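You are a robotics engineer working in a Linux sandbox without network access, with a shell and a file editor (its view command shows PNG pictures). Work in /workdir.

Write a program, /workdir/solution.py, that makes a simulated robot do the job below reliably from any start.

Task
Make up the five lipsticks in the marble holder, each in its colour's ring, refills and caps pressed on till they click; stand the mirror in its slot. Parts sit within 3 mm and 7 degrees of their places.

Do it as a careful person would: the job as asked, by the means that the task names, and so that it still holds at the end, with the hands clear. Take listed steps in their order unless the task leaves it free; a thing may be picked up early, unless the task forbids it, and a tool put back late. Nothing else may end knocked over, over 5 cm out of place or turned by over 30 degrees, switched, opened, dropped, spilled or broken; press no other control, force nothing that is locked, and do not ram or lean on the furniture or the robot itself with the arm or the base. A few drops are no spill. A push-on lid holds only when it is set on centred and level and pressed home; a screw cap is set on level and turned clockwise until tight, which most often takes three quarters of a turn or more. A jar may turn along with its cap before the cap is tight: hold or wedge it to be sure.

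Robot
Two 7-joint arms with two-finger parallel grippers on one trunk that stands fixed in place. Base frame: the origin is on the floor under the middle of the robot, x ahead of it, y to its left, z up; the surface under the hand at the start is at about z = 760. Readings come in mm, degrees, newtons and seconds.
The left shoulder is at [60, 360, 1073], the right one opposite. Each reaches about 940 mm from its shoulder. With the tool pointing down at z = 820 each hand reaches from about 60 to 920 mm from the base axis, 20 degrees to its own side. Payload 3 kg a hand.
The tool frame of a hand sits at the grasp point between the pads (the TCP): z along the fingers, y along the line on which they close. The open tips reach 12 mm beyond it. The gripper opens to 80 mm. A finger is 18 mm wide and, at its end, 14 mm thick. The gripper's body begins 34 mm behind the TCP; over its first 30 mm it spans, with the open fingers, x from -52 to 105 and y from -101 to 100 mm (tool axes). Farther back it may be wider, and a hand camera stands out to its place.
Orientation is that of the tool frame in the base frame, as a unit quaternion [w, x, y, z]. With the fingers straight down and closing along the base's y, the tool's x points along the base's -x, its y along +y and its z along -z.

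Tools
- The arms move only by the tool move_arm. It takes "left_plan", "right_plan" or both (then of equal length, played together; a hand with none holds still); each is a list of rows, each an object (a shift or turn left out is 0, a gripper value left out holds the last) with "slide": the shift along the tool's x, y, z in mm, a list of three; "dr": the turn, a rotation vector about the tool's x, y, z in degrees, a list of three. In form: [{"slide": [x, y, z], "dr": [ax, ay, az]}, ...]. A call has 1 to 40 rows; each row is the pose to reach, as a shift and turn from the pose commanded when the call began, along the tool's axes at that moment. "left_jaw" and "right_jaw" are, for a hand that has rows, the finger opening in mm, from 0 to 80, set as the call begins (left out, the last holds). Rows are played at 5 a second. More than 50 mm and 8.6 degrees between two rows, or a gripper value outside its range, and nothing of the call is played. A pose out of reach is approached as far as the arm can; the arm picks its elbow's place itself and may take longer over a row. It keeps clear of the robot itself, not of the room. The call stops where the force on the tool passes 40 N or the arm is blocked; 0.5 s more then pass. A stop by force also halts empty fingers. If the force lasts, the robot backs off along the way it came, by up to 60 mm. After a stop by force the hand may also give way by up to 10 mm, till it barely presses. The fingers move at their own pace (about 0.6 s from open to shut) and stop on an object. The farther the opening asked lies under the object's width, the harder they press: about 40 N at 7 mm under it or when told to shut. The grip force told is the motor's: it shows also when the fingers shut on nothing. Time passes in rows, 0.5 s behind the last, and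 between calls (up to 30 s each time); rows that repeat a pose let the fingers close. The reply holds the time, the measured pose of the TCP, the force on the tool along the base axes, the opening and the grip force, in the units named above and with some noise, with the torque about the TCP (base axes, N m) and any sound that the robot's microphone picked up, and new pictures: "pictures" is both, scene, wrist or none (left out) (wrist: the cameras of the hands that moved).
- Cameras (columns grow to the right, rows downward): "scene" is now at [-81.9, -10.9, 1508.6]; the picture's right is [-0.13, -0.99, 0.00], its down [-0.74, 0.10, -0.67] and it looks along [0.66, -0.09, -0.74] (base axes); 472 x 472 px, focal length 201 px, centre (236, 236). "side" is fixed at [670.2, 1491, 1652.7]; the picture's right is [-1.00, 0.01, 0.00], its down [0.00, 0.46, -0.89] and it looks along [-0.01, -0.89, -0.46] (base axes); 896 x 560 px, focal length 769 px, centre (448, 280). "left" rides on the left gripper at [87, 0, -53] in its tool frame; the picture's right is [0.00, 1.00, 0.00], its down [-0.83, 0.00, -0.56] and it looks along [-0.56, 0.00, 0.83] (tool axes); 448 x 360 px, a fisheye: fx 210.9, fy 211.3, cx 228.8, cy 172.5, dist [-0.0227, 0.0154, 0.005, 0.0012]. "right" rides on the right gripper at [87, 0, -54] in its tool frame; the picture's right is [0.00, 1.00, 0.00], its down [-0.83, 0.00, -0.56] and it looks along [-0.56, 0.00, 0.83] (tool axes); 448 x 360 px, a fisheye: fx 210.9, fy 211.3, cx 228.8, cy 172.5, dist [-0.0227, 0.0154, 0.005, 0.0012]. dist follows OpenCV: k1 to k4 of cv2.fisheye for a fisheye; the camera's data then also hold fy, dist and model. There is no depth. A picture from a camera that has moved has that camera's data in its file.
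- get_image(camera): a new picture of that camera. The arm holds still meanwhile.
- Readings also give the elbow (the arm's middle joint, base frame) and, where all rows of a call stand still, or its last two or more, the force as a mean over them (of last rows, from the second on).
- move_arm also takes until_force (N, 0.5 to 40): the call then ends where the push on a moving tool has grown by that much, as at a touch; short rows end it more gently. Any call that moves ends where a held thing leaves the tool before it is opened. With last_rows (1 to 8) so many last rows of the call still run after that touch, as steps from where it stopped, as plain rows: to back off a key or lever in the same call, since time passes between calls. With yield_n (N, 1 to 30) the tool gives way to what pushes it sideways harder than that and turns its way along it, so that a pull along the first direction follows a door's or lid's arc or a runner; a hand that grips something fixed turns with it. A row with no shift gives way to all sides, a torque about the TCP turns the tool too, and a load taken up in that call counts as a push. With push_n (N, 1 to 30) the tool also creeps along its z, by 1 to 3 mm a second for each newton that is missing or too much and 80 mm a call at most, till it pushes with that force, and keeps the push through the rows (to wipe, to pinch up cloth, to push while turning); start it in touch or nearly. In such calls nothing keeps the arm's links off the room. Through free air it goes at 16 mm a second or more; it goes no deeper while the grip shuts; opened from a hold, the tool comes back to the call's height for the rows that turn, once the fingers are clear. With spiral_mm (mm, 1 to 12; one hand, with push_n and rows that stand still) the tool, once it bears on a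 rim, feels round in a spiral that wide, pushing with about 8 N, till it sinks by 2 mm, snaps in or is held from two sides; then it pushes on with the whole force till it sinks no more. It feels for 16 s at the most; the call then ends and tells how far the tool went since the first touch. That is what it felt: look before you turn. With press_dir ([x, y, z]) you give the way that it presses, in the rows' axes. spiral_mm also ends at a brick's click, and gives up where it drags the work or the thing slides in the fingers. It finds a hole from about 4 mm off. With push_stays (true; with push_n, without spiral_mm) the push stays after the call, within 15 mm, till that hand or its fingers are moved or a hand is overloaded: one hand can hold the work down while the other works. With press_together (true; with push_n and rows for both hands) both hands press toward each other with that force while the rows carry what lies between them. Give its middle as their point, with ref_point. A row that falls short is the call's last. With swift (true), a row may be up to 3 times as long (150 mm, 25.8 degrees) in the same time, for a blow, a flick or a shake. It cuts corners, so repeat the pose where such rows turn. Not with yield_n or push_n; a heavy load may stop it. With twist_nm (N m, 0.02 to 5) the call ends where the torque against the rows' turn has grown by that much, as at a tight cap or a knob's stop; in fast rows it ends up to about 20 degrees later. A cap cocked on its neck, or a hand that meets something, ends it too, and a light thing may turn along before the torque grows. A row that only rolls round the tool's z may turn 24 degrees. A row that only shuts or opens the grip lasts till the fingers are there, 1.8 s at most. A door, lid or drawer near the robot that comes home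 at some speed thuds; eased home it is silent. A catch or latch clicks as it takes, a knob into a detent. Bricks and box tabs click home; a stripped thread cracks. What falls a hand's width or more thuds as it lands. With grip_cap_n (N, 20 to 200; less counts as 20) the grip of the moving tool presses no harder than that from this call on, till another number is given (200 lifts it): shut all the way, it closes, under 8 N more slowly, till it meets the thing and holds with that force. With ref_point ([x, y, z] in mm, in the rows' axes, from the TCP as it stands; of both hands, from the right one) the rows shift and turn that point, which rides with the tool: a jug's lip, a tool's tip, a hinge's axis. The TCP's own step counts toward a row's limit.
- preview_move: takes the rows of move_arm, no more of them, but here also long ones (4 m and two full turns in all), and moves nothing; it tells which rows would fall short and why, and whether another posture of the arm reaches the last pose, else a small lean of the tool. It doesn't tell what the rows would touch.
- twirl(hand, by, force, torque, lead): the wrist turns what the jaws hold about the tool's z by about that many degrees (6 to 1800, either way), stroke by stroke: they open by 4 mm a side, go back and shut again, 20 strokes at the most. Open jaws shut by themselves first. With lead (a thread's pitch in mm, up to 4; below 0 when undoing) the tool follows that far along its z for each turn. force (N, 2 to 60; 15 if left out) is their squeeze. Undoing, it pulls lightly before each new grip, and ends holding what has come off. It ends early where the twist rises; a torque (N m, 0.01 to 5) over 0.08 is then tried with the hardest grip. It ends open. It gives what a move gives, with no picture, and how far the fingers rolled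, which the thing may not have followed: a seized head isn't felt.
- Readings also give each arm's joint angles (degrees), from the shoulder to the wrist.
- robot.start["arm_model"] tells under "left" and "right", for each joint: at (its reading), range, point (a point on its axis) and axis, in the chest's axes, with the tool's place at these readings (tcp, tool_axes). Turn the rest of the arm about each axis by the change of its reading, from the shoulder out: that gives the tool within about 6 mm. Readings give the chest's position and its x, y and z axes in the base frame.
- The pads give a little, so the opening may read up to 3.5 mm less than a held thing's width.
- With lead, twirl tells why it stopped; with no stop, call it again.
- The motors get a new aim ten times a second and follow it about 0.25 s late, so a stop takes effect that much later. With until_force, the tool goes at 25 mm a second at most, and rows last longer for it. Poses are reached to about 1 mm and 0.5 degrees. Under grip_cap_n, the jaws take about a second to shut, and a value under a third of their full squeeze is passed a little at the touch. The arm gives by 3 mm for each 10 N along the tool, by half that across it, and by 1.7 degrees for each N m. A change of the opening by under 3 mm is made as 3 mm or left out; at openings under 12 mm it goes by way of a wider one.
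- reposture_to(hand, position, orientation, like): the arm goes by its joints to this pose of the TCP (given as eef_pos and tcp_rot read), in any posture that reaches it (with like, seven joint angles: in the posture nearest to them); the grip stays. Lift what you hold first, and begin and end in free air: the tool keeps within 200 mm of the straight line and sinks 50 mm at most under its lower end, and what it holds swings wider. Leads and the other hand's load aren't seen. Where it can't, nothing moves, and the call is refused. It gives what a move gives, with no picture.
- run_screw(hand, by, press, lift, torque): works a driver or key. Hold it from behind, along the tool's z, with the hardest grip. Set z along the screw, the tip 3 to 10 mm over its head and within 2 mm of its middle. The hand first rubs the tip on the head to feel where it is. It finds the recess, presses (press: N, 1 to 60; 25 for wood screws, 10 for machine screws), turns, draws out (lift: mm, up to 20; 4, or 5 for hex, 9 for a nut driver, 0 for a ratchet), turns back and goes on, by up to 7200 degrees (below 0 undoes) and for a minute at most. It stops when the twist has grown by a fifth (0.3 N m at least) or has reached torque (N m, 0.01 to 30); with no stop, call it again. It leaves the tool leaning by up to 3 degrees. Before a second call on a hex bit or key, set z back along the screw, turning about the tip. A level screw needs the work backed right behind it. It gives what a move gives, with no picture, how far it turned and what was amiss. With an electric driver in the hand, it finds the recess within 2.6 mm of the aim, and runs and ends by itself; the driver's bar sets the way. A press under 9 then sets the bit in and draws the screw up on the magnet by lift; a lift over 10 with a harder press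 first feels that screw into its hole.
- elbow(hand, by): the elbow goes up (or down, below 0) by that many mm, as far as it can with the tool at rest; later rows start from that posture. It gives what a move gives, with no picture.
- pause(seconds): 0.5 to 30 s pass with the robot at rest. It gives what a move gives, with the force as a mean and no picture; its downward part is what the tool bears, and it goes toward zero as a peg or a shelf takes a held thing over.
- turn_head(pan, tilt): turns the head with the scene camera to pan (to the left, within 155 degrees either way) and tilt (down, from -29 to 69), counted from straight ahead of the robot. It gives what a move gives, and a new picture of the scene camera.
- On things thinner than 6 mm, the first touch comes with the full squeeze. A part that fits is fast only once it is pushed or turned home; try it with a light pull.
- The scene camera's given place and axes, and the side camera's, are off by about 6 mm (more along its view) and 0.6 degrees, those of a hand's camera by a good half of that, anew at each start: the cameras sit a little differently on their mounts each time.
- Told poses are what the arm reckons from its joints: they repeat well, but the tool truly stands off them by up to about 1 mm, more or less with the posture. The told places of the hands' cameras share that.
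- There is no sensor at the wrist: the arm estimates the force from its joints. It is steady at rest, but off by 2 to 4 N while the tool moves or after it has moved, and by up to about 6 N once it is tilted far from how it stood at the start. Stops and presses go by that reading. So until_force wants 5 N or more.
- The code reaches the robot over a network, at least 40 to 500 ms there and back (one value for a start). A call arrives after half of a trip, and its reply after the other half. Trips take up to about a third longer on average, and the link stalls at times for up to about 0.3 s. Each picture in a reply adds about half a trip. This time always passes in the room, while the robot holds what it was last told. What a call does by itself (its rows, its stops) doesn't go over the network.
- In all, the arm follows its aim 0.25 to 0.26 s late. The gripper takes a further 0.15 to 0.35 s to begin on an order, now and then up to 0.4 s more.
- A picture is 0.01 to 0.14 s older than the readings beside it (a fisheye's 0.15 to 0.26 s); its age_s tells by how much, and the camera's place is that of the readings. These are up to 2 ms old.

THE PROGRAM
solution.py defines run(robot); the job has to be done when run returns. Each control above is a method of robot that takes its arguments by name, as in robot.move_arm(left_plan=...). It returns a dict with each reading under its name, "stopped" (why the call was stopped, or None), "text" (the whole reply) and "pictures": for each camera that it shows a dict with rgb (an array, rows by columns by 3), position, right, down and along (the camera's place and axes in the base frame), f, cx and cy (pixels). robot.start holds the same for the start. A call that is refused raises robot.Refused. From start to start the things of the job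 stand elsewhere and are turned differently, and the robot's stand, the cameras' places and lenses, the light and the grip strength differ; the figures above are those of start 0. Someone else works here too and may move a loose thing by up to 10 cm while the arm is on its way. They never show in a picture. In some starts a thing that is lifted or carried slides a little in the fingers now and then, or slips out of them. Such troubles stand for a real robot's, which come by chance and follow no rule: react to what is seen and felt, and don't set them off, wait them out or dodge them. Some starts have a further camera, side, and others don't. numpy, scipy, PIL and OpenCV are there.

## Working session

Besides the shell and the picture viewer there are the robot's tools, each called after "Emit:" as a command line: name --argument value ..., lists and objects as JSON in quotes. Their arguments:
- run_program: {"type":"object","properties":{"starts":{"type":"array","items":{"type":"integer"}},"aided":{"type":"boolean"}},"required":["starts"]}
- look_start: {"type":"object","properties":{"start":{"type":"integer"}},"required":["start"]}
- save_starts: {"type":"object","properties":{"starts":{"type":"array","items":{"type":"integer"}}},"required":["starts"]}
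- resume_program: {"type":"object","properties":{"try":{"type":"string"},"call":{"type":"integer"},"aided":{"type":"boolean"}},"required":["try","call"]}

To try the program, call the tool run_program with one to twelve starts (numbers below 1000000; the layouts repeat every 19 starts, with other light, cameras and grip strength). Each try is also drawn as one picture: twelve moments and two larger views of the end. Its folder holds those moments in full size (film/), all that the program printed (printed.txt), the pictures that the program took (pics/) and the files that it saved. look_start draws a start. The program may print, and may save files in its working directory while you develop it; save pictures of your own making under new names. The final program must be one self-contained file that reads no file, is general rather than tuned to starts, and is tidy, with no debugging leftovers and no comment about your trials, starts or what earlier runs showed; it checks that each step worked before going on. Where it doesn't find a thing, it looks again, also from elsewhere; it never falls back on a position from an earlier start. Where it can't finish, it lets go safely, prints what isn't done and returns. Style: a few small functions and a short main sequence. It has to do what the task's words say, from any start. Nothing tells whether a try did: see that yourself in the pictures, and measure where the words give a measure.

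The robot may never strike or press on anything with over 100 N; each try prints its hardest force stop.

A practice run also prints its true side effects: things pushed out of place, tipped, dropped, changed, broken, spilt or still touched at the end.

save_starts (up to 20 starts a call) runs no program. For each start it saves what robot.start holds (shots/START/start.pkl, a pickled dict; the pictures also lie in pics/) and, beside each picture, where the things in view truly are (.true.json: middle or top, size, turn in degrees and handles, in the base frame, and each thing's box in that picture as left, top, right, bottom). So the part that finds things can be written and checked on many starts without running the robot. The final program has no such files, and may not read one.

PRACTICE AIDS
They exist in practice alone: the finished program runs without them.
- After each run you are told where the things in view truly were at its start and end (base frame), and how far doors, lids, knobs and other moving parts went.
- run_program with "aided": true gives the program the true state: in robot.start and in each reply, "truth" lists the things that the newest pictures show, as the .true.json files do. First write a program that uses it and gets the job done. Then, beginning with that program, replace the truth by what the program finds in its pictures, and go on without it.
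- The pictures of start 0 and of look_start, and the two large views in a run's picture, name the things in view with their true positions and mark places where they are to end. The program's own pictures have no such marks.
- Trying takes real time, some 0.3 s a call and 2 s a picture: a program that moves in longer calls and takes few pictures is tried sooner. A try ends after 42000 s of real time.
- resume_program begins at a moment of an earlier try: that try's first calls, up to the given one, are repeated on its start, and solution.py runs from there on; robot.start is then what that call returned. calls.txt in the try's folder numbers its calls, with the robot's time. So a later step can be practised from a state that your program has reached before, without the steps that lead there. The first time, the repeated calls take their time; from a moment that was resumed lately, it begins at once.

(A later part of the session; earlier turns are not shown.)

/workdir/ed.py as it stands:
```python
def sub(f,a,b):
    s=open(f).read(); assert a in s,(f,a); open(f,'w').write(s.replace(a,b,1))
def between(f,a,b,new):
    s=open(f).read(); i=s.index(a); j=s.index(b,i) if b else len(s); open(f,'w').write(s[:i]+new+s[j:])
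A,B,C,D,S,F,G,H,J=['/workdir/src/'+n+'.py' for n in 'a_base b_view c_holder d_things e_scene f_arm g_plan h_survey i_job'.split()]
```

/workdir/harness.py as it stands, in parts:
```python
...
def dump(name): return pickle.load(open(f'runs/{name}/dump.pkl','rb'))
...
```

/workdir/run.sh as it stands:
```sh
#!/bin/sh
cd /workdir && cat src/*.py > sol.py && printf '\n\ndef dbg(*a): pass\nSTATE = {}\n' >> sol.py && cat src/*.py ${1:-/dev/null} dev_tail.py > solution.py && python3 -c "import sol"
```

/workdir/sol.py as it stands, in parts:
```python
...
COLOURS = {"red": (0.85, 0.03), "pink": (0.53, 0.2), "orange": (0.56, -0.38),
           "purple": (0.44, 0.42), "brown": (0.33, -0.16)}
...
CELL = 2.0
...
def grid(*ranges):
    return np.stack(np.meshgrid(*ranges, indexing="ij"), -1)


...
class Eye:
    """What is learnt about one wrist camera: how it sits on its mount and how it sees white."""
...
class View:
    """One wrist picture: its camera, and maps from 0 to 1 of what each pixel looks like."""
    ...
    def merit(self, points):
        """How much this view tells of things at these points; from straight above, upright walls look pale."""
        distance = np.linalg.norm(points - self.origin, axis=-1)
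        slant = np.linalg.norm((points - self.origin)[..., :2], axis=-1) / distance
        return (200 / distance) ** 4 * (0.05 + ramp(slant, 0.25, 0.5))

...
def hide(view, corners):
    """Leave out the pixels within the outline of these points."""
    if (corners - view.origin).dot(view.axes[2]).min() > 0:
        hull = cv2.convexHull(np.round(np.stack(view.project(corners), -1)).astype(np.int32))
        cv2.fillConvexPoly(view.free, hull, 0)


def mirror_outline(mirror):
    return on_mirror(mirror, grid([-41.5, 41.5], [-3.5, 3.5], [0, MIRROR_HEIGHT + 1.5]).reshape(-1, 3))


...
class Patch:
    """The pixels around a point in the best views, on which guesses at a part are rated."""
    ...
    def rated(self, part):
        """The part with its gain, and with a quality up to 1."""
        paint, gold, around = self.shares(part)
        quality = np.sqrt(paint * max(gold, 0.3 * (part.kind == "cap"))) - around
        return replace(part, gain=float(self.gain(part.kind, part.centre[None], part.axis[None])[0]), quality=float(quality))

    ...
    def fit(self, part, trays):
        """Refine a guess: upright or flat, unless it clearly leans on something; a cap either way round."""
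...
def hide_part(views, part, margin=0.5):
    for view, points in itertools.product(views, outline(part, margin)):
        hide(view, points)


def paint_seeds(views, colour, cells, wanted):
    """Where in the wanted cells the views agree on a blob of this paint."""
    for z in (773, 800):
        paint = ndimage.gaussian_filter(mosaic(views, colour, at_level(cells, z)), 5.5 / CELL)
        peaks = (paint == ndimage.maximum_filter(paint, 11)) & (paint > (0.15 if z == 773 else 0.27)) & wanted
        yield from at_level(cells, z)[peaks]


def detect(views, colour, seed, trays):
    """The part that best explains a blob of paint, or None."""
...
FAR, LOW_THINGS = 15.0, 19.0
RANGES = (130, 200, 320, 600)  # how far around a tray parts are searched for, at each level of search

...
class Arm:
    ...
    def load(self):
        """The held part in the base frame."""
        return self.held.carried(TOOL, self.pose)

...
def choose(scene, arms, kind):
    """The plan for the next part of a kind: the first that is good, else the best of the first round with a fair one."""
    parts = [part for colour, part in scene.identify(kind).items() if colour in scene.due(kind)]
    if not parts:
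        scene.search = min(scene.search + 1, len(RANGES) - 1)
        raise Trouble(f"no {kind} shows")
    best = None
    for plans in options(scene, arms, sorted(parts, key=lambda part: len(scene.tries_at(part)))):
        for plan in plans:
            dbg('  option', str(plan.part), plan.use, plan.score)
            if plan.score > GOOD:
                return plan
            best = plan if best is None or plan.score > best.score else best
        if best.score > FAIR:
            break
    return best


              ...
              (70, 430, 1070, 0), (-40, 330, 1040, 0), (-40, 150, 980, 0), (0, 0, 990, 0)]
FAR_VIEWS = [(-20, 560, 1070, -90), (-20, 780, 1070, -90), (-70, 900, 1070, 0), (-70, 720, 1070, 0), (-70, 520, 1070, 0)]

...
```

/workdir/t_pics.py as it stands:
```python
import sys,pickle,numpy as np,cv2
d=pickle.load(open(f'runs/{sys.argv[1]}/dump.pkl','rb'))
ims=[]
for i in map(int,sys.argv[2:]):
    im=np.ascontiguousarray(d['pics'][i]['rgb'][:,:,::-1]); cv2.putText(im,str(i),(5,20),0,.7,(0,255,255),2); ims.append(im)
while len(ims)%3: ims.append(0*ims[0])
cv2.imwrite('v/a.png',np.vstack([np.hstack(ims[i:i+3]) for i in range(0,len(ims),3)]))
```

```bash
cd /workdir && export OMP_NUM_THREADS=1 OPENBLAS_NUM_THREADS=1 && for r in 032_start104 033_start102; do grep -v "^  #" runs/$r/log.txt | sed 's/array//g' | cut -c1-210; grep -E "pic(5|6|7|8|9|18|19|20|21|22) " runs/$r/log.txt | cut -c1-120; done; python3 t_pics.py 032_start104 6 7 8 19 20 21
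```

```text
tray [712.22 239.35   0.08] 0.69

    orange cap [694.8 263.2 776. ] [-0.99 -0.16  0.  ] 0.74 [ 0.67 -0.53] 
    red cap [612.5 384.  771. ] [ 1.   -0.07  0.  ] 0.65 [1.12 0.07] 
    brown cap [775.8 279.3 776. ] [-0.56  0.83  0.  ] 0.71 [ 0.43 -0.21] 
    brown refill [817.7 116.5 768.2] [0.84 0.54 0.  ] 0.82 [ 0.43 -0.24] 
    pink refill [604.8 240.9 768.2] [-0.45 -0.89  0.  ] 0.81 [0.59 0.18] 
    brown case [694.1 207.7 785.5] [0. 0. 1.] 0.70 [ 0.57 -0.33] 
    red case [763.6 101.3 780.5] [0. 0. 1.] 0.60 [ 1.03 -0.08] 
    purple refill [676.2 311.6 773.2] [-0.77 -0.64  0.  ] 0.67 [0.54 0.5 ] 
    brown case [788.6 321.2 785.5] [0. 0. 1.] 0.75 [ 0.35 -0.28]
tray [ 717.13 -350.04    1.16] 0.56
mirror [ 772.83 -349.34   91.38  765.      0.  ] 0.4

    pink cap [ 672.3 -248.9  776. ] [-0.95  0.31  0.  ] 0.62 [0.6  0.23] 
    purple cap [ 668.3 -311.3  776. ] [0.44 0.9  0.  ] 0.50 [0.42 0.4 ] 
    brown refill [ 609.6 -424.5  768.2] [0.34 0.94 0.  ] 0.82 [ 0.63 -0.47] 
    red refill [ 693.8 -388.5  773.2] [ 0.79 -0.62  0.  ] 0.70 [1.17 0.07] 
    pink case [ 720.5 -309.9  785.5] [0. 0. 1.] 0.45 [0.53 0.17] 
    purple case [ 659.1 -457.5  785.5] [0. 0. 1.] 0.46 [0.38 0.3 ]
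snapshot 0
case {'red': ([764., 101., 780.]), 'pink': ([ 720., -310.,  786.]), 'orange': ([694., 208., 786.]), 'purple': ([ 659., -457.,  786.]), 'brown': ([789., 321., 786.])}
refill {'red': ([ 694., -389.,  773.]), 'pink': ([605., 241., 768.]), 'orange': ([ 610., -425.,  768.]), 'purple': ([676., 312., 773.]), 'brown': ([818., 116., 768.])}
cap {'red': ([612., 384., 771.]), 'pink': ([ 672., -249.,  776.]), 'orange': ([695., 263., 776.]), 'purple': ([ 668., -311.,  776.]), 'brown': ([776., 279., 776.])}
cpu 41.91
  #7  t118.7 l 14 [652.4, 484.2, 1082.1] F [1.7, 0.8, 1.3] w 80.0 0.1 q [ -20    9    9  105   -2   66 -110] pic5 
  #8  t121.2 l 9 [653.7, 704.6, 1081.7] F [0.5, 0.2, 1.9] w 80.0 0.2 q [ -32   25    2   83   -1   72 -130] pic6 
  #9  t124.8 l 14 [603.6, 824.4, 1082.8] F [2.5, 0.4, -0.3] w 80.0 0.0 q [-31  32 -13  72   7  77 -54] pic7 
  #10  t127.0 l 8 [602.3, 644.5, 1081.7] F [-0.5, -0.7, 0.6] w 80.0 0.0 q [-19  11 -10 103   2  66 -38] pic8 
  #11  t129.3 l 8 [602.0, 444.6, 1082.4] F [0.1, 0.6, 1.2] w 80.0 0.1 q [ -8   0  -1 117   0  64 -19] pic9 
  #23  t182.5 r 14 [646.3, -599.2, 1082.5] F [0.1, -0.1, -1.5] w 80.0 0.0 q [ -26   14    4   98   -1   68 -110] pic18 
  #24  t185.0 r 9 [631.8, -809.0, 1081.6] F [-1.0, 0.0, -2.4] w 80.0 0.1 q [ -37   34   -1   68    0   78 -126] pic19 
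  #25  t188.5 r 14 [555.8, -896.5, 1081.7] F [-1.5, -0.2, -0.4] w 80.0 0.1 q [-38  36 -15  66  10  80 -50] pic20 
  #26  t190.6 r 7 [596.5, -758.9, 1081.6] F [-0.6, 0.2, -1.4] w 80.0 0.0 q [-25  22 -14  88   5  71 -37] pic21 
  #27  t192.9 r 8 [594.4, -558.8, 1081.5] F [-1.1, 0.1, -1.3] w 80.0 0.0 q [-13   3  -7 113   0  64 -19] pic22 
tray [462.07 339.12  -4.17] 0.65

    brown cap [401.6 234.  776. ] [1.   0.02 0.  ] 0.78 [ 0.44 -0.23] 
    orange cap [400.6 386.6 776. ] [0.41 0.91 0.  ] 0.73 [ 0.65 -0.48] 
    red cap [589.5 493.8 771. ] [ 0.47 -0.88  0.  ] 0.68 [1.05 0.05] 
    brown case [417.3 306.4 785.5] [0. 0. 1.] 0.75 [ 0.56 -0.34] 
    purple refill [433.7 481.8 768.2] [-0.95  0.32  0.  ] 0.74 [0.5  0.45] 
    brown refill [492.1 259.8 773.2] [-0.9  -0.43  0.  ] 0.77 [ 0.44 -0.24] 
    pink refill [541.6 379.4 773.2] [-0.17 -0.99  0.  ] 0.73 [0.55 0.21] 
    brown case [516.3 335.  785.5] [0. 0. 1.] 0.65 [ 0.32 -0.26] 
    red case [401.  445.  785.5] [0. 0. 1.] 0.38 [ 0.75 -0.08] 
    pink cap [803.4  54.3 787. ] [0. 0. 1.] 0.27 [0.35 0.2 ]
tray [ 461.34 -280.29   -0.48] 0.47
mirror [ 517.15 -281.41   90.45  765.      0.  ] 0.33

    brown refill [ 411.1 -141.2  768.2] [-0.95  0.3   0.  ] 0.87 [ 0.64 -0.46] 
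    pink cap [ 580.9 -171.4  771. ] [-0.06 -1.    0.  ] 0.55 [0.57 0.22] 
    purple cap [ 411.2 -334.8  776. ] [0.41 0.91 0.  ] 0.48 [0.45 0.43] 
    red refill [ 508.3 -201.2  773.2] [ 0.4  -0.92  0.  ] 0.73 [1.09 0.05] 
    pink case [ 464.5 -312.8  785.5] [0. 0. 1.] 0.45 [0.52 0.14] 
    brown refill [ 714.6 -308.8  768.2] [0.12 0.99 0.  ] 0.29 [ 0.23 -0.01]
snapshot 0
case {'red': ([401., 445., 786.]), 'pink': ([ 465., -313.,  786.]), 'orange': ([417., 306., 786.]), 'brown': ([516., 335., 786.])}
refill {'red': ([ 508., -201.,  773.]), 'pink': ([542., 379., 773.]), 'orange': ([ 411., -141.,  768.]), 'purple': ([434., 482., 768.]), 'brown': ([492., 260., 773.])}
cap {'red': ([590., 494., 771.]), 'pink': ([ 581., -171.,  771.]), 'orange': ([401., 387., 776.]), 'purple': ([ 411., -335.,  776.]), 'brown': ([402., 234., 776.])}
cpu 37.2
  #7  t127.3 l 14 [424.2, 586.4, 1081.9] F [-0.1, 0.6, 1.9] w 80.1 0.0 q [ -34  -21    2  139    1   62 -132] pic5 
  #8  t130.1 l 9 [425.4, 806.7, 1082.1] F [-0.1, 1.0, 1.6] w 80.1 0.0 q [ -40    4  -11  111    1   64 -151] pic6 
  #9  t133.8 l 14 [374.6, 925.9, 1082.2] F [0.3, -0.7, 1.4] w 80.1 0.1 q [-45  18 -18  94   6  69 -74] pic7 
  #10  t136.4 l 8 [374.0, 746.8, 1083.4] F [-0.5, -0.2, 1.7] w 80.1 0.1 q [-36  -9 -14 127  -2  62 -59] pic8 
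  #11  t139.0 l 8 [374.4, 546.3, 1081.6] F [1.3, 1.7, 1.1] w 80.1 0.0 q [-30 -33   0 149   0  64 -40] pic9 
  #23  t191.2 r 14 [417.6, -496.6, 1081.7] F [-0.7, 1.2, 0.9] w 80.1 0.1 q [ -28  -30    6  146    4   63 -112] pic18 
  #24  t194.0 r 9 [417.7, -717.1, 1082.3] F [0.1, 0.9, 0.3] w 80.1 0.0 q [ -34   -8  -10  126   -2   62 -132] pic19 
  #25  t197.8 r 14 [367.4, -836.9, 1081.5] F [0.2, 1.2, 1.5] w 80.1 0.1 q [-41   3 -16 114   1  63 -56] pic20 
  #26  t200.3 r 8 [367.6, -657.0, 1082.8] F [0.7, -1.0, 0.3] w 80.1 0.0 q [-40 -21  -4 139  -2  62 -41] pic21 
  #27  t202.9 r 8 [366.2, -457.0, 1081.7] F [0.0, 2.0, 0.1] w 80.1 0.0 q [-29 -43  10 155   8  68 -23] pic22 
```

View /workdir/v/a.png

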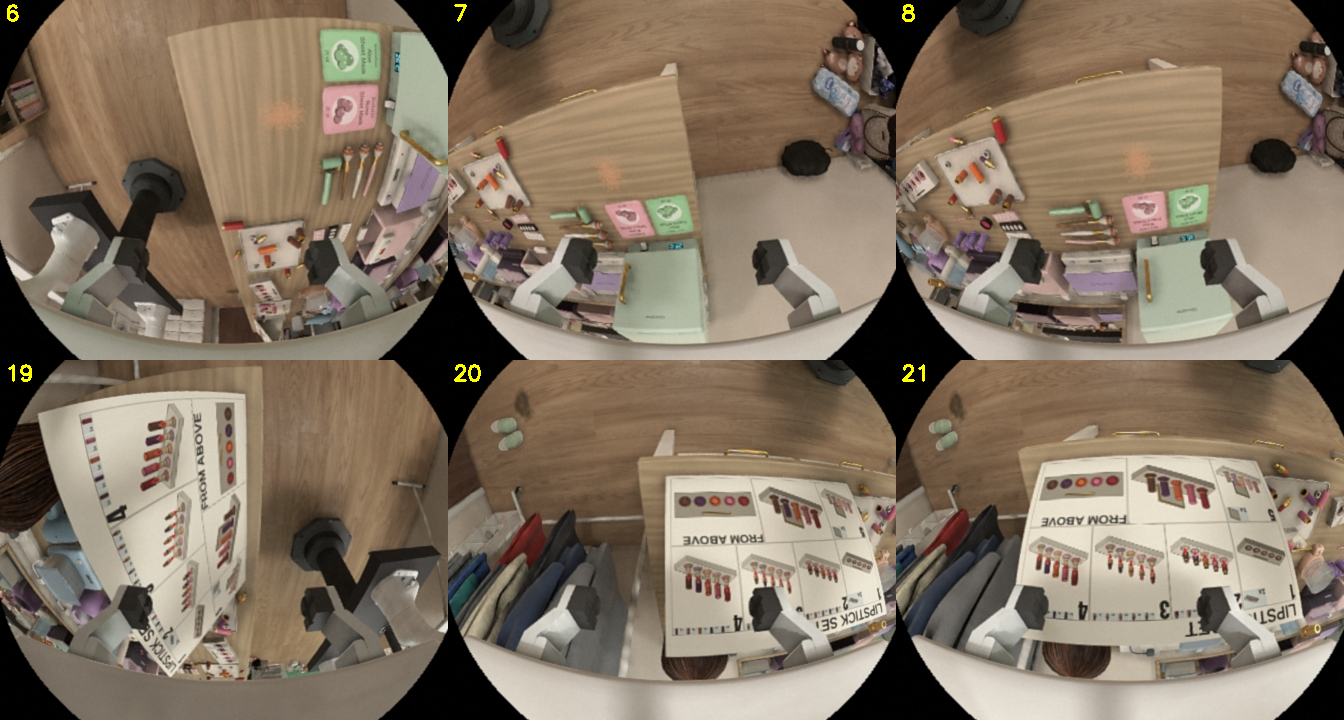

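```bash
cd /workdir && export OMP_NUM_THREADS=1 OPENBLAS_NUM_THREADS=1 && grep "purple case \[" runs/030_start102/log.txt | cut -c1-120; cat > t_wide.py <<'EOF'
import pickle,numpy as np
from sol import *
d=pickle.load(open('runs/033_start102/dump.pkl','rb')); st=d['state']; sc=st['scenes'][0]
def views(idx):
    out=[]
    for i in idx:
        p=d['pics'][i]; e=Eye(); e.mount,e.white=st[p['side']]; v=View(p,e,p['opening']); hide(v,mirror_outline(sc['mirror'])); out.append(v)
    return out
cells=grid(np.arange(440,560,CELL),np.arange(-420,-320,CELL),[0])[:,:,0]
for name,idx in (('all',range(13,26)),('near',[13,14,15,16,17,23,24,25])):
    V=views(idx)
    print(name,[ (round(float(v.merit(np.array([501,-366,785.]))),2)) for v in V])
    for s in paint_seeds(V,'purple',cells,np.ones(cells.shape[:2],bool)):
        g=detect(V,'purple',s,[sc['trays']['right']]); print(s,g,g and (g.centre.round(),g.axis,round(g.quality,2)))
        if g: p=Patch(V,g.colour,g.centre,1.5,most=5).fit(g,[sc['trays']['right']]); print('  fit',p,p.quality)
EOF
python3 t_wide.py
```

```text
sight purple case [ 500.39 -366.57  785.5 ] [0. 0. 1.] moved [1.73 0.27 0.  ] q 0.44 0.31 0.58 0.43
all [0.08, 0.04, 0.03, 0.14, 0.0, 0.05, 0.02, 0.01, 0.02, 0.05, 0.07, 0.05, 0.02]
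[ 496. -366.  773.] purple case (array([ 497., -366.,  786.]), array([0., 0., 1.]), 0.41)
  fit purple case 0.36981847882270813
near [0.08, 0.04, 0.03, 0.14, 0.0, 0.07, 0.05, 0.02]
[ 496. -366.  773.] purple case (array([ 498., -366.,  786.]), array([0., 0., 1.]), 0.48)
  fit purple case 0.48088768124580383
[ 486. -348.  800.] None None
```

```bash
cd /workdir && export OMP_NUM_THREADS=1 OPENBLAS_NUM_THREADS=1 && cat >> t_wide.py <<'EOF'
print('---')
V=views(range(13,26)); tray=sc['trays']['right']
cells=grid(np.arange(380,620,CELL),np.arange(-440,-100,CELL),[0])[:,:,0]
found=[]
for r in range(3):
    guesses=[detect(V,c,s,[tray]) for c in COLOURS for s in paint_seeds(V,c,cells,np.ones(cells.shape[:2],bool))]
    for g in sorted(filter(None,guesses),key=lambda g:-g.gain*g.quality):
        again=Patch(V,g.colour,g.centre,2.6).rated(g).gain; q=None
        if again>.6*g.gain:
            p=Patch(V,g.colour,g.centre,1.5,most=5).fit(g,[tray]); q=round(p.quality,2)
            if p.quality>.25: hide_part(V,p)
        if g.centre[1]<-300: print(r,g,g.centre.round(),round(g.gain),round(g.quality,2),'again',round(again),q)
EOF
python3 t_wide.py | sed -n '/---/,$p'
```

```text
---
0 purple cap [ 411. -335.  776.] 519 0.48 again 521 0.48
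0 purple cap [ 410. -335.  776.] 488 0.48 again 0 None
0 pink case [ 464. -312.  786.] 262 0.47 again 252 0.45
0 pink case [ 464. -313.  786.] 237 0.47 again -1 None
0 red case [ 465. -312.  786.] 216 0.47 again -1 None
0 red case [ 465. -313.  786.] 204 0.47 again -1 None
0 purple case [ 497. -366.  786.] 62 0.41 again -2 None
1 purple case [ 497. -365.  786.] 63 0.41 again -1 None
2 purple case [ 497. -365.  786.] 63 0.41 again -1 None
```

```bash
cd /workdir && export OMP_NUM_THREADS=1 OPENBLAS_NUM_THREADS=1 && python3 - <<'EOF'
from ed import *
sub(H,'FAR_VIEWS = [(-20, 560, 1070, -90), (-20, 780, 1070, -90), (-70, 900, 1070, 0), (-70, 720, 1070, 0), (-70, 520, 1070, 0)]',
 'FAR_VIEWS = [(-20, 560, 1070, -90), (-20, 720, 1070, -90), (-70, 780, 1070, 0), (-70, 640, 1070, 0), (-70, 500, 1070, 0)]')
sub(G,'scene.search = min(scene.search + 1, len(RANGES) - 1)','scene.search = scene.search % (len(RANGES) - 1) + 1')
sub(S,'RANGES = (130, 200, 320, 600)','RANGES = (130, 200, 320, 450)')
EOF
python3 final.py final_v2.py && ./run.sh
```

```text
2005 lines
```

Emit:
run_program --starts '[107,108,109,110,111,112,113]'

```text
start 107: the program ran to its end; ended at 2014 s after 811 calls; force stops 0; side effects: none; picture: runs/034_start107/film.png
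truly, at the start (base frame, mm): lipstick holder middle [518.0, -34.0, 773.0], turned -58.0 degrees; red lipstick case middle [563.0, 428.0, 780.0], turned 135.0 degrees; pink lipstick case middle [560.0, -262.0, 785.0], turned 94.0 degrees; orange lipstick case middle [550.0, 334.0, 785.0], turned 87.0 degrees; purple lipstick case middle [581.0, -326.0, 785.0], turned -143.0 degrees; brown lipstick case middle [594.0, 254.0, 785.0], turned -10.0 degrees; two-sided mirror middle [624.0, -316.0, 807.0], turned -85.0 degrees; red lipstick refill middle [589.0, -219.0, 773.0], turned -77.0 degrees; pink lipstick refill middle [670.0, 342.0, 768.0], turned -19.0 degrees; orange lipstick refill middle [500.0, -367.0, 773.0], turned -2.0 degrees; purple lipstick refill middle [458.0, 411.0, 768.0], turned -156.0 degrees; brown lipstick refill middle [606.0, 182.0, 773.0], turned 158.0 degrees; red lipstick cap middle [503.0, 335.0, 776.0], turned -136.0 degrees; pink lipstick cap middle [518.0, -305.0, 776.0], turned -5.0 degrees; orange lipstick cap middle [674.0, 184.0, 771.0], turned 70.0 degrees; purple lipstick cap middle [652.0, -403.0, 776.0], turned -85.0 degrees
truly, at the end (base frame, mm): lipstick holder middle [518.0, -34.0, 773.0], turned -58.0 degrees; red lipstick case middle [463.0, 36.0, 788.0], turned 85.0 degrees; pink lipstick case middle [486.0, -3.0, 788.0], turned -94.0 degrees; orange lipstick case middle [509.0, -40.0, 788.0], turned 41.0 degrees; purple lipstick case middle [532.0, -76.0, 788.0], turned 157.0 degrees; brown lipstick case middle [555.0, -114.0, 788.0], turned -55.0 degrees; two-sided mirror middle [544.0, -18.0, 810.0], turned -58.0 degrees; red lipstick refill middle [463.0, 36.0, 822.0], turned -115.0 degrees; pink lipstick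 refill middle [486.0, -3.0, 822.0], turned 106.0 degrees; orange lipstick refill middle [509.0, -40.0, 822.0], turned -143.0 degrees; purple lipstick refill middle [532.0, -76.0, 822.0], turned -139.0 degrees; brown lipstick refill middle [555.0, -114.0, 822.0], turned -137.0 degrees; red lipstick cap middle [463.0, 36.0, 825.0], turned -155.0 degrees; pink lipstick cap middle [486.0, -3.0, 825.0], turned -150.0 degrees; orange lipstick cap middle [509.0, -40.0, 825.0], turned 131.0 degrees; purple lipstick cap middle [532.0, -76.0, 825.0], turned 27.0 degrees
Trouble: the left hand was stopped: stopped in row 6 (left hand): the held thing left the tool; the commanded pose is now the measured one.
Trouble: the purple cap isn't where it was.
The five lipsticks are made up and the mirror is in its slot.

start 108: the program ran to its end; ended at 2082 s after 818 calls; force stops 0; side effects: none; picture: runs/034_start108/film.png
truly, at the start (base frame, mm): lipstick holder middle [449.0, 65.0, 773.0], turned -11.0 degrees; red lipstick case middle [451.0, 313.0, 785.0], turned -46.0 degrees; pink lipstick case middle [388.0, -248.0, 785.0], turned 114.0 degrees; orange lipstick case middle [408.0, 249.0, 785.0], turned 150.0 degrees; purple lipstick case middle [442.0, -242.0, 785.0], turned 155.0 degrees; brown lipstick case middle [447.0, 360.0, 785.0], turned 78.0 degrees; two-sided mirror middle [504.0, -303.0, 807.0], turned -95.0 degrees; red lipstick refill middle [480.0, -412.0, 773.0], turned -115.0 degrees; pink lipstick refill middle [352.0, 316.0, 768.0], turned 168.0 degrees; orange lipstick refill middle [574.0, -323.0, 768.0], turned 32.0 degrees; purple lipstick refill middle [568.0, 416.0, 768.0], turned -67.0 degrees; brown lipstick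 refill middle [361.0, 236.0, 768.0], turned 97.0 degrees; red lipstick cap middle [518.0, 370.0, 792.0], turned -90.0 degrees; pink lipstick cap middle [437.0, -371.0, 776.0], turned -105.0 degrees; orange lipstick cap middle [472.0, 269.0, 776.0], turned -10.0 degrees; purple lipstick cap middle [502.0, -210.0, 776.0], turned -145.0 degrees
truly, at the end (base frame, mm): lipstick holder middle [449.0, 65.0, 773.0], turned -11.0 degrees; red lipstick case middle [361.0, 73.0, 788.0], turned 74.0 degrees; pink lipstick case middle [405.0, 65.0, 788.0], turned -86.0 degrees; orange lipstick case middle [447.0, 56.0, 788.0], turned 146.0 degrees; purple lipstick case middle [491.0, 47.0, 788.0], turned -45.0 degrees; brown lipstick case middle [534.0, 39.0, 788.0], turned 112.0 degrees; two-sided mirror middle [456.0, 96.0, 810.0], turned -11.0 degrees; red lipstick refill middle [361.0, 73.0, 822.0], turned -179.0 degrees; pink lipstick refill middle [405.0, 65.0, 822.0], turned -21.0 degrees; orange lipstick refill middle [447.0, 56.0, 822.0], turned -100.0 degrees; purple lipstick refill middle [491.0, 47.0, 822.0], turned -93.0 degrees; brown lipstick refill middle [534.0, 39.0, 822.0], turned -138.0 degrees; red lipstick cap middle [361.0, 73.0, 825.0], turned -50.0 degrees; pink lipstick cap middle [405.0, 65.0, 825.0], turned 80.0 degrees; orange lipstick cap middle [447.0, 56.0, 825.0], turned -100.0 degrees; purple lipstick cap middle [491.0, 47.0, 825.0], turned -130.0 degrees
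Trouble: the pink refill slipped.
The five lipsticks are made up and the mirror is in its slot.

start 109: the program ran to its end; ended at 1373 s after 602 calls; force stops 0; side effects: none; picture: runs/034_start109/film.png
truly, at the start (base frame, mm): lipstick holder middle [481.0, 63.0, 773.0], turned 83.0 degrees; red lipstick case middle [412.0, 478.0, 780.0], turned -109.0 degrees; pink lipstick case middle [577.0, -380.0, 785.0], turned -72.0 degrees; orange lipstick case middle [483.0, 381.0, 785.0], turned 49.0 degrees; purple lipstick case middle [564.0, -141.0, 780.0], turned -173.0 degrees; brown lipstick case middle [570.0, 257.0, 785.0], turned 140.0 degrees; two-sided mirror middle [568.0, -280.0, 807.0], turned -90.0 degrees; red lipstick refill middle [536.0, -372.0, 773.0], turned -9.0 degrees; pink lipstick refill middle [550.0, 463.0, 788.0], turned -15.0 degrees; orange lipstick refill middle [450.0, -217.0, 773.0], turned 42.0 degrees; purple lipstick refill middle [571.0, 387.0, 773.0], turned 171.0 degrees; brown lipstick refill middle [543.0, 352.0, 773.0], turned 26.0 degrees; red lipstick cap middle [480.0, 324.0, 776.0], turned 45.0 degrees; pink lipstick cap middle [498.0, -241.0, 776.0], turned 60.0 degrees; orange lipstick cap middle [592.0, 302.0, 776.0], turned -82.0 degrees; purple lipstick cap middle [517.0, -319.0, 776.0], turned -10.0 degrees
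truly, at the end (base frame, mm): lipstick holder middle [481.0, 63.0, 773.0], turned 83.0 degrees; red lipstick case middle [481.0, -25.0, 788.0], turned 166.0 degrees; pink lipstick case middle [485.0, 17.0, 788.0], turned 114.0 degrees; orange lipstick case middle [490.0, 62.0, 788.0], turned -25.0 degrees; purple lipstick case middle [496.0, 105.0, 788.0], turned -128.0 degrees; brown lipstick case middle [500.0, 149.0, 788.0], turned 170.0 degrees; two-sided mirror middle [450.0, 66.0, 810.0], turned -97.0 degrees; pink lipstick refill middle [485.0, 17.0, 822.0], turned -106.0 degrees; orange lipstick refill middle [490.0, 62.0, 822.0], turned 177.0 degrees; purple lipstick refill middle [496.0, 106.0, 822.0], turned 163.0 degrees; brown lipstick refill middle [500.0, 149.0, 822.0], turned 164.0 degrees; red lipstick cap middle [481.0, -25.0, 825.0], turned 175.0 degrees; pink lipstick cap middle [485.0, 17.0, 825.0], turned -171.0 degrees; orange lipstick cap middle [490.0, 62.0, 825.0], turned 175.0 degrees; purple lipstick cap middle [496.0, 106.0, 825.0], turned 174.0 degrees; brown lipstick cap middle [500.0, 149.0, 825.0], turned 170.0 degrees
The five lipsticks are made up and the mirror is in its slot.

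start 110: the program ran to its end; ended at 2400 s after 907 calls; force stops 0; side effects: none; picture: runs/034_start110/film.png
truly, at the start (base frame, mm): lipstick holder middle [431.0, -7.0, 773.0], turned 82.0 degrees; red lipstick case middle [345.0, 125.0, 771.0], turned 178.0 degrees; pink lipstick case middle [402.0, -334.0, 785.0], turned 0.0 degrees; orange lipstick case middle [432.0, 291.0, 785.0], turned 91.0 degrees; purple lipstick case middle [487.0, -196.0, 785.0], turned -101.0 degrees; brown lipstick case middle [371.0, 384.0, 785.0], turned -178.0 degrees; two-sided mirror middle [464.0, -297.0, 807.0], turned -94.0 degrees; red lipstick refill middle [441.0, -371.0, 773.0], turned 22.0 degrees; pink lipstick refill middle [319.0, 433.0, 768.0], turned 94.0 degrees; orange lipstick refill middle [429.0, -247.0, 773.0], turned 161.0 degrees; purple lipstick refill middle [391.0, 362.0, 773.0], turned 0.0 degrees; brown lipstick refill middle [367.0, 247.0, 773.0], turned 39.0 degrees; red lipstick cap middle [445.0, 342.0, 776.0], turned 146.0 degrees; pink lipstick cap middle [356.0, -339.0, 776.0], turned -65.0 degrees; orange lipstick cap middle [511.0, 204.0, 771.0], turned -11.0 degrees; purple lipstick cap middle [469.0, -384.0, 776.0], turned 66.0 degrees
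truly, at the end (base frame, mm): lipstick holder middle [431.0, -7.0, 773.0], turned 82.0 degrees; red lipstick case middle [429.0, -96.0, 788.0], turned -64.0 degrees; pink lipstick case middle [435.0, -51.0, 788.0], turned 26.0 degrees; orange lipstick case middle [441.0, -9.0, 788.0], turned 4.0 degrees; purple lipstick case middle [448.0, 36.0, 788.0], turned -42.0 degrees; brown lipstick case middle [454.0, 79.0, 788.0], turned 111.0 degrees; two-sided mirror middle [401.0, -4.0, 810.0], turned -98.0 degrees; red lipstick refill middle [429.0, -96.0, 822.0], turned 69.0 degrees; pink lipstick refill middle [435.0, -51.0, 822.0], turned 157.0 degrees; orange lipstick refill middle [441.0, -9.0, 822.0], turned -180.0 degrees; purple lipstick refill middle [448.0, 36.0, 822.0], turned 178.0 degrees; brown lipstick refill middle [454.0, 79.0, 822.0], turned -178.0 degrees; red lipstick cap middle [429.0, -96.0, 825.0], turned 170.0 degrees; pink lipstick cap middle [435.0, -51.0, 825.0], turned 46.0 degrees; orange lipstick cap middle [441.0, -9.0, 825.0], turned 122.0 degrees; purple lipstick cap middle [448.0, 36.0, 825.0], turned 80.0 degrees
Trouble: the red refill isn't where it was.
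Trouble: the red refill isn't where it was.
Trouble: there is no room for the fingers at the pink refill.
The five lipsticks are made up and the mirror is in its slot.

start 111: the program ran to its end; ended at 1542 s after 680 calls; force stops 0; side effects: none; picture: runs/034_start111/film.png
truly, at the start (base frame, mm): lipstick holder middle [569.0, -15.0, 773.0], turned -79.0 degrees; red lipstick case middle [463.0, 349.0, 780.0], turned 17.0 degrees; pink lipstick case middle [589.0, -297.0, 785.0], turned 104.0 degrees; orange lipstick case middle [454.0, 429.0, 771.0], turned -90.0 degrees; purple lipstick case middle [436.0, -372.0, 771.0], turned -87.0 degrees; brown lipstick case middle [610.0, 166.0, 780.0], turned -75.0 degrees; two-sided mirror middle [618.0, -330.0, 807.0], turned -90.0 degrees; red lipstick refill middle [642.0, -446.0, 788.0], turned 137.0 degrees; pink lipstick refill middle [605.0, 329.0, 773.0], turned 116.0 degrees; orange lipstick refill middle [461.0, -225.0, 768.0], turned -179.0 degrees; purple lipstick refill middle [619.0, 417.0, 773.0], turned -37.0 degrees; brown lipstick refill middle [527.0, 377.0, 773.0], turned -170.0 degrees; red lipstick cap middle [657.0, 414.0, 776.0], turned -95.0 degrees; pink lipstick cap middle [545.0, -418.0, 776.0], turned 48.0 degrees; orange lipstick cap middle [639.0, 271.0, 776.0], turned -168.0 degrees; purple lipstick cap middle [580.0, -228.0, 776.0], turned 166.0 degrees
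truly, at the end (base frame, mm): lipstick holder middle [569.0, -15.0, 773.0], turned -79.0 degrees; red lipstick case middle [543.0, 69.0, 788.0], turned -52.0 degrees; pink lipstick case middle [551.0, 27.0, 788.0], turned 30.0 degrees; orange lipstick case middle [559.0, -17.0, 788.0], turned -95.0 degrees; purple lipstick case middle [567.0, -59.0, 788.0], turned 179.0 degrees; brown lipstick case middle [575.0, -104.0, 788.0], turned -144.0 degrees; two-sided mirror middle [599.0, -8.0, 810.0], turned -79.0 degrees; red lipstick refill middle [543.0, 69.0, 822.0], turned -27.0 degrees; pink lipstick refill middle [551.0, 27.0, 822.0], turned -170.0 degrees; orange lipstick refill middle [559.0, -17.0, 822.0], turned 177.0 degrees; purple lipstick refill middle [567.0, -59.0, 822.0], turned -157.0 degrees; brown lipstick refill middle [575.0, -104.0, 822.0], turned -138.0 degrees; red lipstick cap middle [543.0, 69.0, 825.0], turned -165.0 degrees; pink lipstick cap middle [551.0, 27.0, 825.0], turned -170.0 degrees; orange lipstick cap middle [559.0, -17.0, 825.0], turned -170.0 degrees; purple lipstick cap middle [567.0, -59.0, 825.0], turned -170.0 degrees
Trouble: the fingers missed the orange case.
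The five lipsticks are made up and the mirror is in its slot.

start 112: the program ran to its end; ended at 1743 s after 746 calls; force stops 1, the hardest at 40 N; side effects: none; picture: runs/034_start112/film.png
truly, at the start (base frame, mm): lipstick holder middle [463.0, -116.0, 773.0], turned 59.0 degrees; red lipstick case middle [511.0, 327.0, 780.0], turned 2.0 degrees; pink lipstick case middle [453.0, -522.0, 785.0], turned 125.0 degrees; orange lipstick case middle [499.0, 218.0, 785.0], turned 62.0 degrees; purple lipstick case middle [541.0, -490.0, 785.0], turned 90.0 degrees; brown lipstick case middle [557.0, 203.0, 780.0], turned -10.0 degrees; two-sided mirror middle [528.0, -418.0, 807.0], turned -85.0 degrees; red lipstick refill middle [527.0, -329.0, 773.0], turned 105.0 degrees; pink lipstick refill middle [566.0, 311.0, 768.0], turned 173.0 degrees; orange lipstick refill middle [528.0, -522.0, 773.0], turned 139.0 degrees; purple lipstick refill middle [374.0, 323.0, 768.0], turned -163.0 degrees; brown lipstick refill middle [480.0, 157.0, 773.0], turned 30.0 degrees; red lipstick cap middle [482.0, 102.0, 776.0], turned 83.0 degrees; pink lipstick cap middle [473.0, -379.0, 776.0], turned -122.0 degrees; orange lipstick cap middle [519.0, 83.0, 776.0], turned 88.0 degrees; purple lipstick cap middle [359.0, -375.0, 771.0], turned -103.0 degrees
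truly, at the end (base frame, mm): lipstick holder middle [463.0, -116.0, 773.0], turned 59.0 degrees; red lipstick case middle [427.0, -196.0, 788.0], turned -150.0 degrees; pink lipstick case middle [449.0, -160.0, 788.0], turned -87.0 degrees; orange lipstick case middle [471.0, -122.0, 788.0], turned -47.0 degrees; purple lipstick case middle [495.0, -84.0, 788.0], turned -104.0 degrees; brown lipstick case middle [518.0, -46.0, 788.0], turned -121.0 degrees; two-sided mirror middle [437.0, -101.0, 810.0], turned -121.0 degrees; red lipstick refill middle [427.0, -196.0, 822.0], turned -18.0 degrees; pink lipstick refill middle [449.0, -160.0, 822.0], turned 159.0 degrees; orange lipstick refill middle [471.0, -122.0, 822.0], turned 141.0 degrees; purple lipstick refill middle [495.0, -84.0, 822.0], turned -111.0 degrees; brown lipstick refill middle [518.0, -46.0, 822.0], turned 161.0 degrees; red lipstick cap middle [427.0, -196.0, 825.0], turned 150.0 degrees; pink lipstick cap middle [449.0, -160.0, 825.0], turned 157.0 degrees; orange lipstick cap middle [471.0, -122.0, 825.0], turned 145.0 degrees; purple lipstick cap middle [495.0, -84.0, 825.0], turned 152.0 degrees
Trouble: the fingers missed the red case.
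The five lipsticks are made up and the mirror is in its slot.

start 113: the program ran to its end; ended at 1565 s after 700 calls; force stops 0; side effects: none; picture: runs/034_start113/film.png
truly, at the start (base frame, mm): lipstick holder middle [477.0, -112.0, 773.0], turned 101.0 degrees; red lipstick case middle [394.0, 256.0, 785.0], turned 139.0 degrees; pink lipstick case middle [390.0, -327.0, 785.0], turned -39.0 degrees; orange lipstick case middle [411.0, 198.0, 785.0], turned 50.0 degrees; purple lipstick case middle [358.0, -493.0, 780.0], turned 6.0 degrees; brown lipstick case middle [356.0, 52.0, 780.0], turned -32.0 degrees; two-sided mirror middle [518.0, -430.0, 807.0], turned -90.0 degrees; red lipstick refill middle [566.0, -368.0, 768.0], turned 180.0 degrees; pink lipstick refill middle [532.0, 299.0, 773.0], turned -123.0 degrees; orange lipstick refill middle [471.0, -392.0, 773.0], turned -53.0 degrees; purple lipstick refill middle [526.0, 132.0, 773.0], turned -166.0 degrees; brown lipstick refill middle [342.0, 261.0, 768.0], turned -127.0 degrees; red lipstick cap middle [462.0, 43.0, 771.0], turned -166.0 degrees; pink lipstick cap middle [526.0, -353.0, 776.0], turned 120.0 degrees; orange lipstick cap middle [482.0, 321.0, 776.0], turned -8.0 degrees; purple lipstick cap middle [445.0, -473.0, 776.0], turned -25.0 degrees
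truly, at the end (base frame, mm): lipstick holder middle [477.0, -112.0, 773.0], turned 101.0 degrees; red lipstick case middle [502.0, -197.0, 788.0], turned 134.0 degrees; pink lipstick case middle [495.0, -154.0, 788.0], turned 12.0 degrees; orange lipstick case middle [487.0, -110.0, 788.0], turned -21.0 degrees; purple lipstick case middle [479.0, -67.0, 788.0], turned 130.0 degrees; brown lipstick case middle [471.0, -23.0, 788.0], turned 39.0 degrees; two-sided mirror middle [446.0, -119.0, 810.0], turned -79.0 degrees; pink lipstick refill middle [495.0, -154.0, 822.0], turned 177.0 degrees; orange lipstick refill middle [487.0, -110.0, 822.0], turned -171.0 degrees; purple lipstick refill middle [479.0, -67.0, 822.0], turned 159.0 degrees; brown lipstick refill middle [471.0, -23.0, 822.0], turned -159.0 degrees; red lipstick cap middle [502.0, -197.0, 825.0], turned -170.0 degrees; pink lipstick cap middle [495.0, -154.0, 825.0], turned -170.0 degrees; orange lipstick cap middle [487.0, -110.0, 825.0], turned -166.0 degrees; purple lipstick cap middle [479.0, -67.0, 825.0], turned -139.0 degrees; brown lipstick cap middle [471.0, -23.0, 825.0], turned -175.0 degrees
The five lipsticks are made up and the mirror is in its slot.
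```

```bash
cd /workdir; python3 lg3.py 034_start1{07,08,09,10,11,12,13} | grep -v "^hang" | cut -c1-150; n=$(grep -n "passed 40\|40 N\|force on the tool pass" runs/034_start112/log.txt | head -1 | cut -d: -f1); sed -n "$((n-12)),$((n+6))p" runs/034_start112/log.txt | cut -c1-230
```

```text
--- 034_start107 14/16 first tap
purple refill passed l -1.3 slid [-0. 1.87 0.08] 0.83
pink refill pushed l -1.66
pink cap passed r -0.37 3 taps [-0.67 1.11 27.87] [-0.35 -0.43 27.77] [0.99 0.4 0.97] .. [0.99 0.4 0.97] slid [0. -0.49 1.16] 0.45
orange cap passed l -0.24 !the left hand was stopped: stopped in row 6 (left hand): the h
orange cap passed l -0.27 3 taps [-0.34 0.28 28.08] [-1.15 -0.53 29.27] [0.48 -0.57 2.98] .. [0.48 -0.57 2.98] slid [-0.01 0.14 -1.37] 0.59
purple cap pushed r -6.06
purple cap passed r -0.42 !the purple cap isn't where it was
--- 034_start108 14/16 first tap
pink case in r -0.7 2 taps [-0.21 -0.08 14.32] [-0.71 0.3 -1.27] .. [-0.71 0.3 -1.27] slid [-0. -0.28 1.18] 0.78
purple case in r -0.73 7 taps [0.4 0.01 15.87] [-0.89 0.14 14.97] [0.79 -0.06 16.07] .. [-0.6 1.01 -0.63] slid [0.01 -1.03 3.43] 0.49
brown refill pushed l -4.24
brown refill pushed l -3.82
pink cap moved r -4.61
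red refill pushed r -4.4
red refill pushed r -2.78
red refill pushed r -2.89
pink refill pushed l -5.01
pink refill pushed l -3.99
pink refill passed l -1.42 !the pink refill slipped
--- 034_start109 15/16 first tap
brown refill passed l -1.35 slid [-0. 2.44 -0.87] 0.87
red cap passed l -0.31 slid [-0. 0.39 -0.12] 0.37
brown cap passed l -0.33 3 taps [-0.57 -0.4 27.57] [-0.86 -0.37 27.17] [0.52 0.52 1.68] .. [0.52 0.52 1.68] slid [-0. -0.11 -0.17] 0.6
--- 034_start110 9/16 first tap
orange case in l -0.7 10 taps [-0.79 -0.02 14.68] [-0.49 0.53 14.78] [0.43 -0.03 15.68] .. [-1.84 0.17 -1.33] slid [0. 0.72 1.42] 0.84
brown case in l -1.14 10 taps [1.05 -0.34 13.49] [1.34 -0.39 13.44] [4.05 0.31 15.31] .. [-1.88 -0.28 -1.94] slid [-0.31 0.45 1.82] 0.69
orange refill passed r -1.87 2 taps [-0.42 0.69 6.42] [-0.94 0.17 -0.68] .. [-0.94 0.17 -0.68] slid [-0.01 1.04 2.52] 0.84
red refill passed r -1.86 !the red refill isn't where it was
red refill passed r -1.68 !the red refill isn't where it was
pink refill moved l -18.21
pink refill moved l -18.21 !there is no room for the fingers at the pink refill
pink refill pushed l -2.93
red cap passed l -0.24 2 taps [-0.13 -0.34 25.67] [-0.81 -0.03 0.17] .. [-0.81 -0.03 0.17] slid [-0. -0.23 1.85] 0.52
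orange cap passed l -2.17 2 taps [0.08 0.38 27.14] [-0.95 -0.56 -0.36] .. [-0.95 -0.56 -0.36] slid [-0. -0.14 2.76] 0.62
purple cap passed r -0.52 4 taps [-0.28 -0.05 26.05] [-0.41 0.38 25.85] [0.92 -0.16 26.65] .. [0.37 -0.17 -0.35] slid [-0. 1.14 2.48] 0.6
pink cap passed r -2.61 6 taps [-0.97 0.4 25.86] [0.38 -0.04 26.85] [0.77 -0.11 26.85] .. [-1.22 -0.51 -0.84] slid [-0.02 1.27 3.37] 0.54
--- 034_start111 15/16 first tap
orange case passed l -0.79 !the fingers missed the orange case
orange refill pushed r -1.06
brown cap passed l -0.33 3 taps [-0.39 -0.97 29.14] [-1.27 -0.01 29.04] [0.83 0.55 2.84] .. [0.83 0.55 2.84] slid [-0.01 -0.54 -2.39] 0.65
--- 034_start112 16/16 first tap
red case in l -0.71 !the fingers missed the red case
purple refill pushed l -1.11
red cap passed l -0.62 slid [-0.01 0.48 0.74] 0.42
purple cap passed r -1.08 slid [0.04 0.04 7.73] 0.42
--- 034_start113 14/16 first tap
red refill pushed r -3.97
red cap passed l -2.03 2 taps [-0.54 -0.59 27.55] [-0.87 0.17 0.35] .. [-0.87 0.17 0.35] slid [0. 0.68 1.09] 0.73
purple cap passed r -0.25 3 taps [-0.21 0.02 29.52] [-0.29 -0.1 29.32] [0.13 0.4 3.01] .. [0.13 0.4 3.01] slid [0. 0.79 -1.15] 0.57
== pink cap moved right -1.27 None
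snapshot 17
  #542  t1277.0 r 10 [461.4, -379.5, 920.5] F [-0.1, -0.3, -0.3] w 79.9 0.0 q [ 41 -13 -46 155 -16  36 -40] 
  #543  t1278.2 r 3 [460.8, -378.9, 900.0] F [-0.2, -1.0, -1.8] w 79.9 0.0 q [ 42  -9 -47 156 -13  31 -42] pic136 {'right_jaw': 80.0}
  #544  t1281.1 r 11 [461.0, -379.4, 900.4] F [-1.4, 0.0, -0.8] w 79.9 0.1 q [ 20  -9 -27 162 -32  17  55] 
  #545  t1282.3 r 3 [461.0, -379.4, 874.5] F [-1.6, -0.4, -0.7] w 79.9 0.1 q [ 20  -3 -27 161 -33  11  57] pic137 {'right_jaw': 80.0}
sight pink cap [ 473.11 -377.42  776.  ] [0.52 0.85 0.  ] moved [ 0.06 -1.35  0.  ] q 0.52 0.96 0.51 0.7
grasp [255.47  90.24  19.94  11.14 -89.93   4.23] -1.14 [ 467.05 -381.99  786.79] -31.42 [12.53 -7.36] 76.58
  #546 preview_move tNone  every row is in reach
  #547  t1285.5 r 2 [462.1, -379.6, 874.8] F [-1.9, 0.3, -1.2] w 76.8 0.1 q [ 18  -3 -26 161 -42  10  63] {'right_jaw': 76.57746211310251}
  #548  t1288.9 r 14 [462.4, -379.5, 808.6] F [-0.7, 0.8, -0.2] w 76.8 0.1 q [ 28  15 -37 156 -55  -4  79] {'until_force': 7}
  #549  t1291.3 r 9 [467.1, -381.7, 786.3] F [-0.9, 0.2, -0.6] w 76.8 0.0 q [ 30  22 -39 154 -54  -9  80] {'until_force': 7}
  #550  t1292.3 r 5 [467.0, -381.8, 786.5] F [-0.9, 0.2, -0.2] w 53.3 33.4 q [ 30  22 -39 154 -54 -10  80] {'right_jaw': 0.0} stopped in row 1 (right hand): the force on the tool passed its limit at 40 N (the readings are from aft
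  #551  t1294.5 r 5 [467.0, -381.7, 786.5] F [-1.1, 0.2, -0.1] w 53.3 32.8 q [ 30  22 -39 154 -54  -9  80] {'right_jaw': 0.0}
  #552  t1295.7 r 3 [462.0, -379.5, 807.3] F [-0.8, 0.2, 0.0] w 53.3 32.8 q [ 28  16 -38 156 -54  -5  78] 
  #553  t1297.0 r 4 [462.0, -379.2, 870.3] F [-1.1, 0.5, -1.2] w 53.3 32.6 q [ 22  -2 -30 161 -43  10  64] 
  #554  t1308.4 r 5 [476.6, -366.8, 870.1] F [-2.1, -0.4, -0.1] w 53.3 32.5 q [ 26   1 -27 153   2  26  58] 
  #555  t1309.5 r 3 [476.4, -367.5, 842.0] F [-1.2, 0.5, 0.1] w 53.3 32.1 q [ 26   7 -26 153   7  21  55] 
  #556  t1312.1 r 10 [477.5, -367.1, 792.8] F [-1.5, -0.7, 0.0] w 53.3 32.6 q [ 21  16 -18 151  19  14  46] {'until_force': 7}
```

```bash
cd /workdir && export OMP_NUM_THREADS=1 OPENBLAS_NUM_THREADS=1 && python3 final.py && grep -n "#" solution.py | grep -v "# ------" ; grep -n -i "open(\|print(\|truth\|aided\|pickle\|trial\|earlier run" solution.py; python3 -c "import solution; print(solution.run)"; cp solution.py final_v2.py
```

```text
2005 lines
23:# In the order of the rings, with log(R/G) and log(B/G) of each paint.
27:# Each kind of part as a stack of cylinders: from, to, radius, is gold.
31:SEATS = {"case": HOLE_FLOOR, "refill": 799.0, "cap": 798.0}  # the height of each part's lower end when it is home
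142:        # Nil on marble, tray and wood alike, high on every paint and below nil on gold.
664:RANGES = (130, 200, 320, 450)  # how far around a tray parts are searched for, at each level of search
678:    # Wood gets redder in the shade; what is both redder and lighter than the wood around it is something else.
705:    # Tall things may overhang within their footprint, and of mirror-like things only the top shows.
733:        # Parts in the holder and those that clicked there, each as kind and colour.
843:NEAREST, REACH = 255.0, 760.0  # how near to the shoulder and how far from it the wrist moves with ease
844:TWISTED = 40.0  # the turn of the upper arm from which on the elbow is out of its usual place
1024:# The hand's outline in the tool frame; a finger's y counts from its pad.
1038:# The stretch of each part that takes a grip, and the height that parts the giving fingers from the taking ones.
1040:SKEWS = {"case": 35, "refill": 22, "cap": 50}  # how far from square the fingers may shut on a part just to move it
1041:AIM = np.array([0.5, 0, 0])  # a correction, in the tool frame, of the aim at a part's place in the holder
1125:        skew = np.minimum(skew, 30 + 2 * (90 - skew))  # from end to end
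1146:    if scene.tries_at(part):  # what stood in the way may be larger than it looks
1214:    # The higher the edge meets the part, the sooner it rides up on it.
1359:# Views as a shift from the holder (y toward the arm's side), a height and a yaw.
1485:    # From close above, an upright wall may mirror the tray, so that little but the gold shows.
1710:# How far above its place each part first meets something, and how near to its place it has to get before it is pressed.
1825:    # A press on the rim beside the slot squares the mirror in the fingers and tells how low it hangs.
1861:ATTEMPTS, MOVES = 10, 30  # for each step of the job, and for each attempt at a kind of part
1984:            print(f"Trouble: {trouble}.")
1992:    print(f"Not done: {'; '.join(undone)}." if undone else "The five lipsticks are made up and the mirror is in its slot.")
<function run at 0x7fec82ff5bc0>
```

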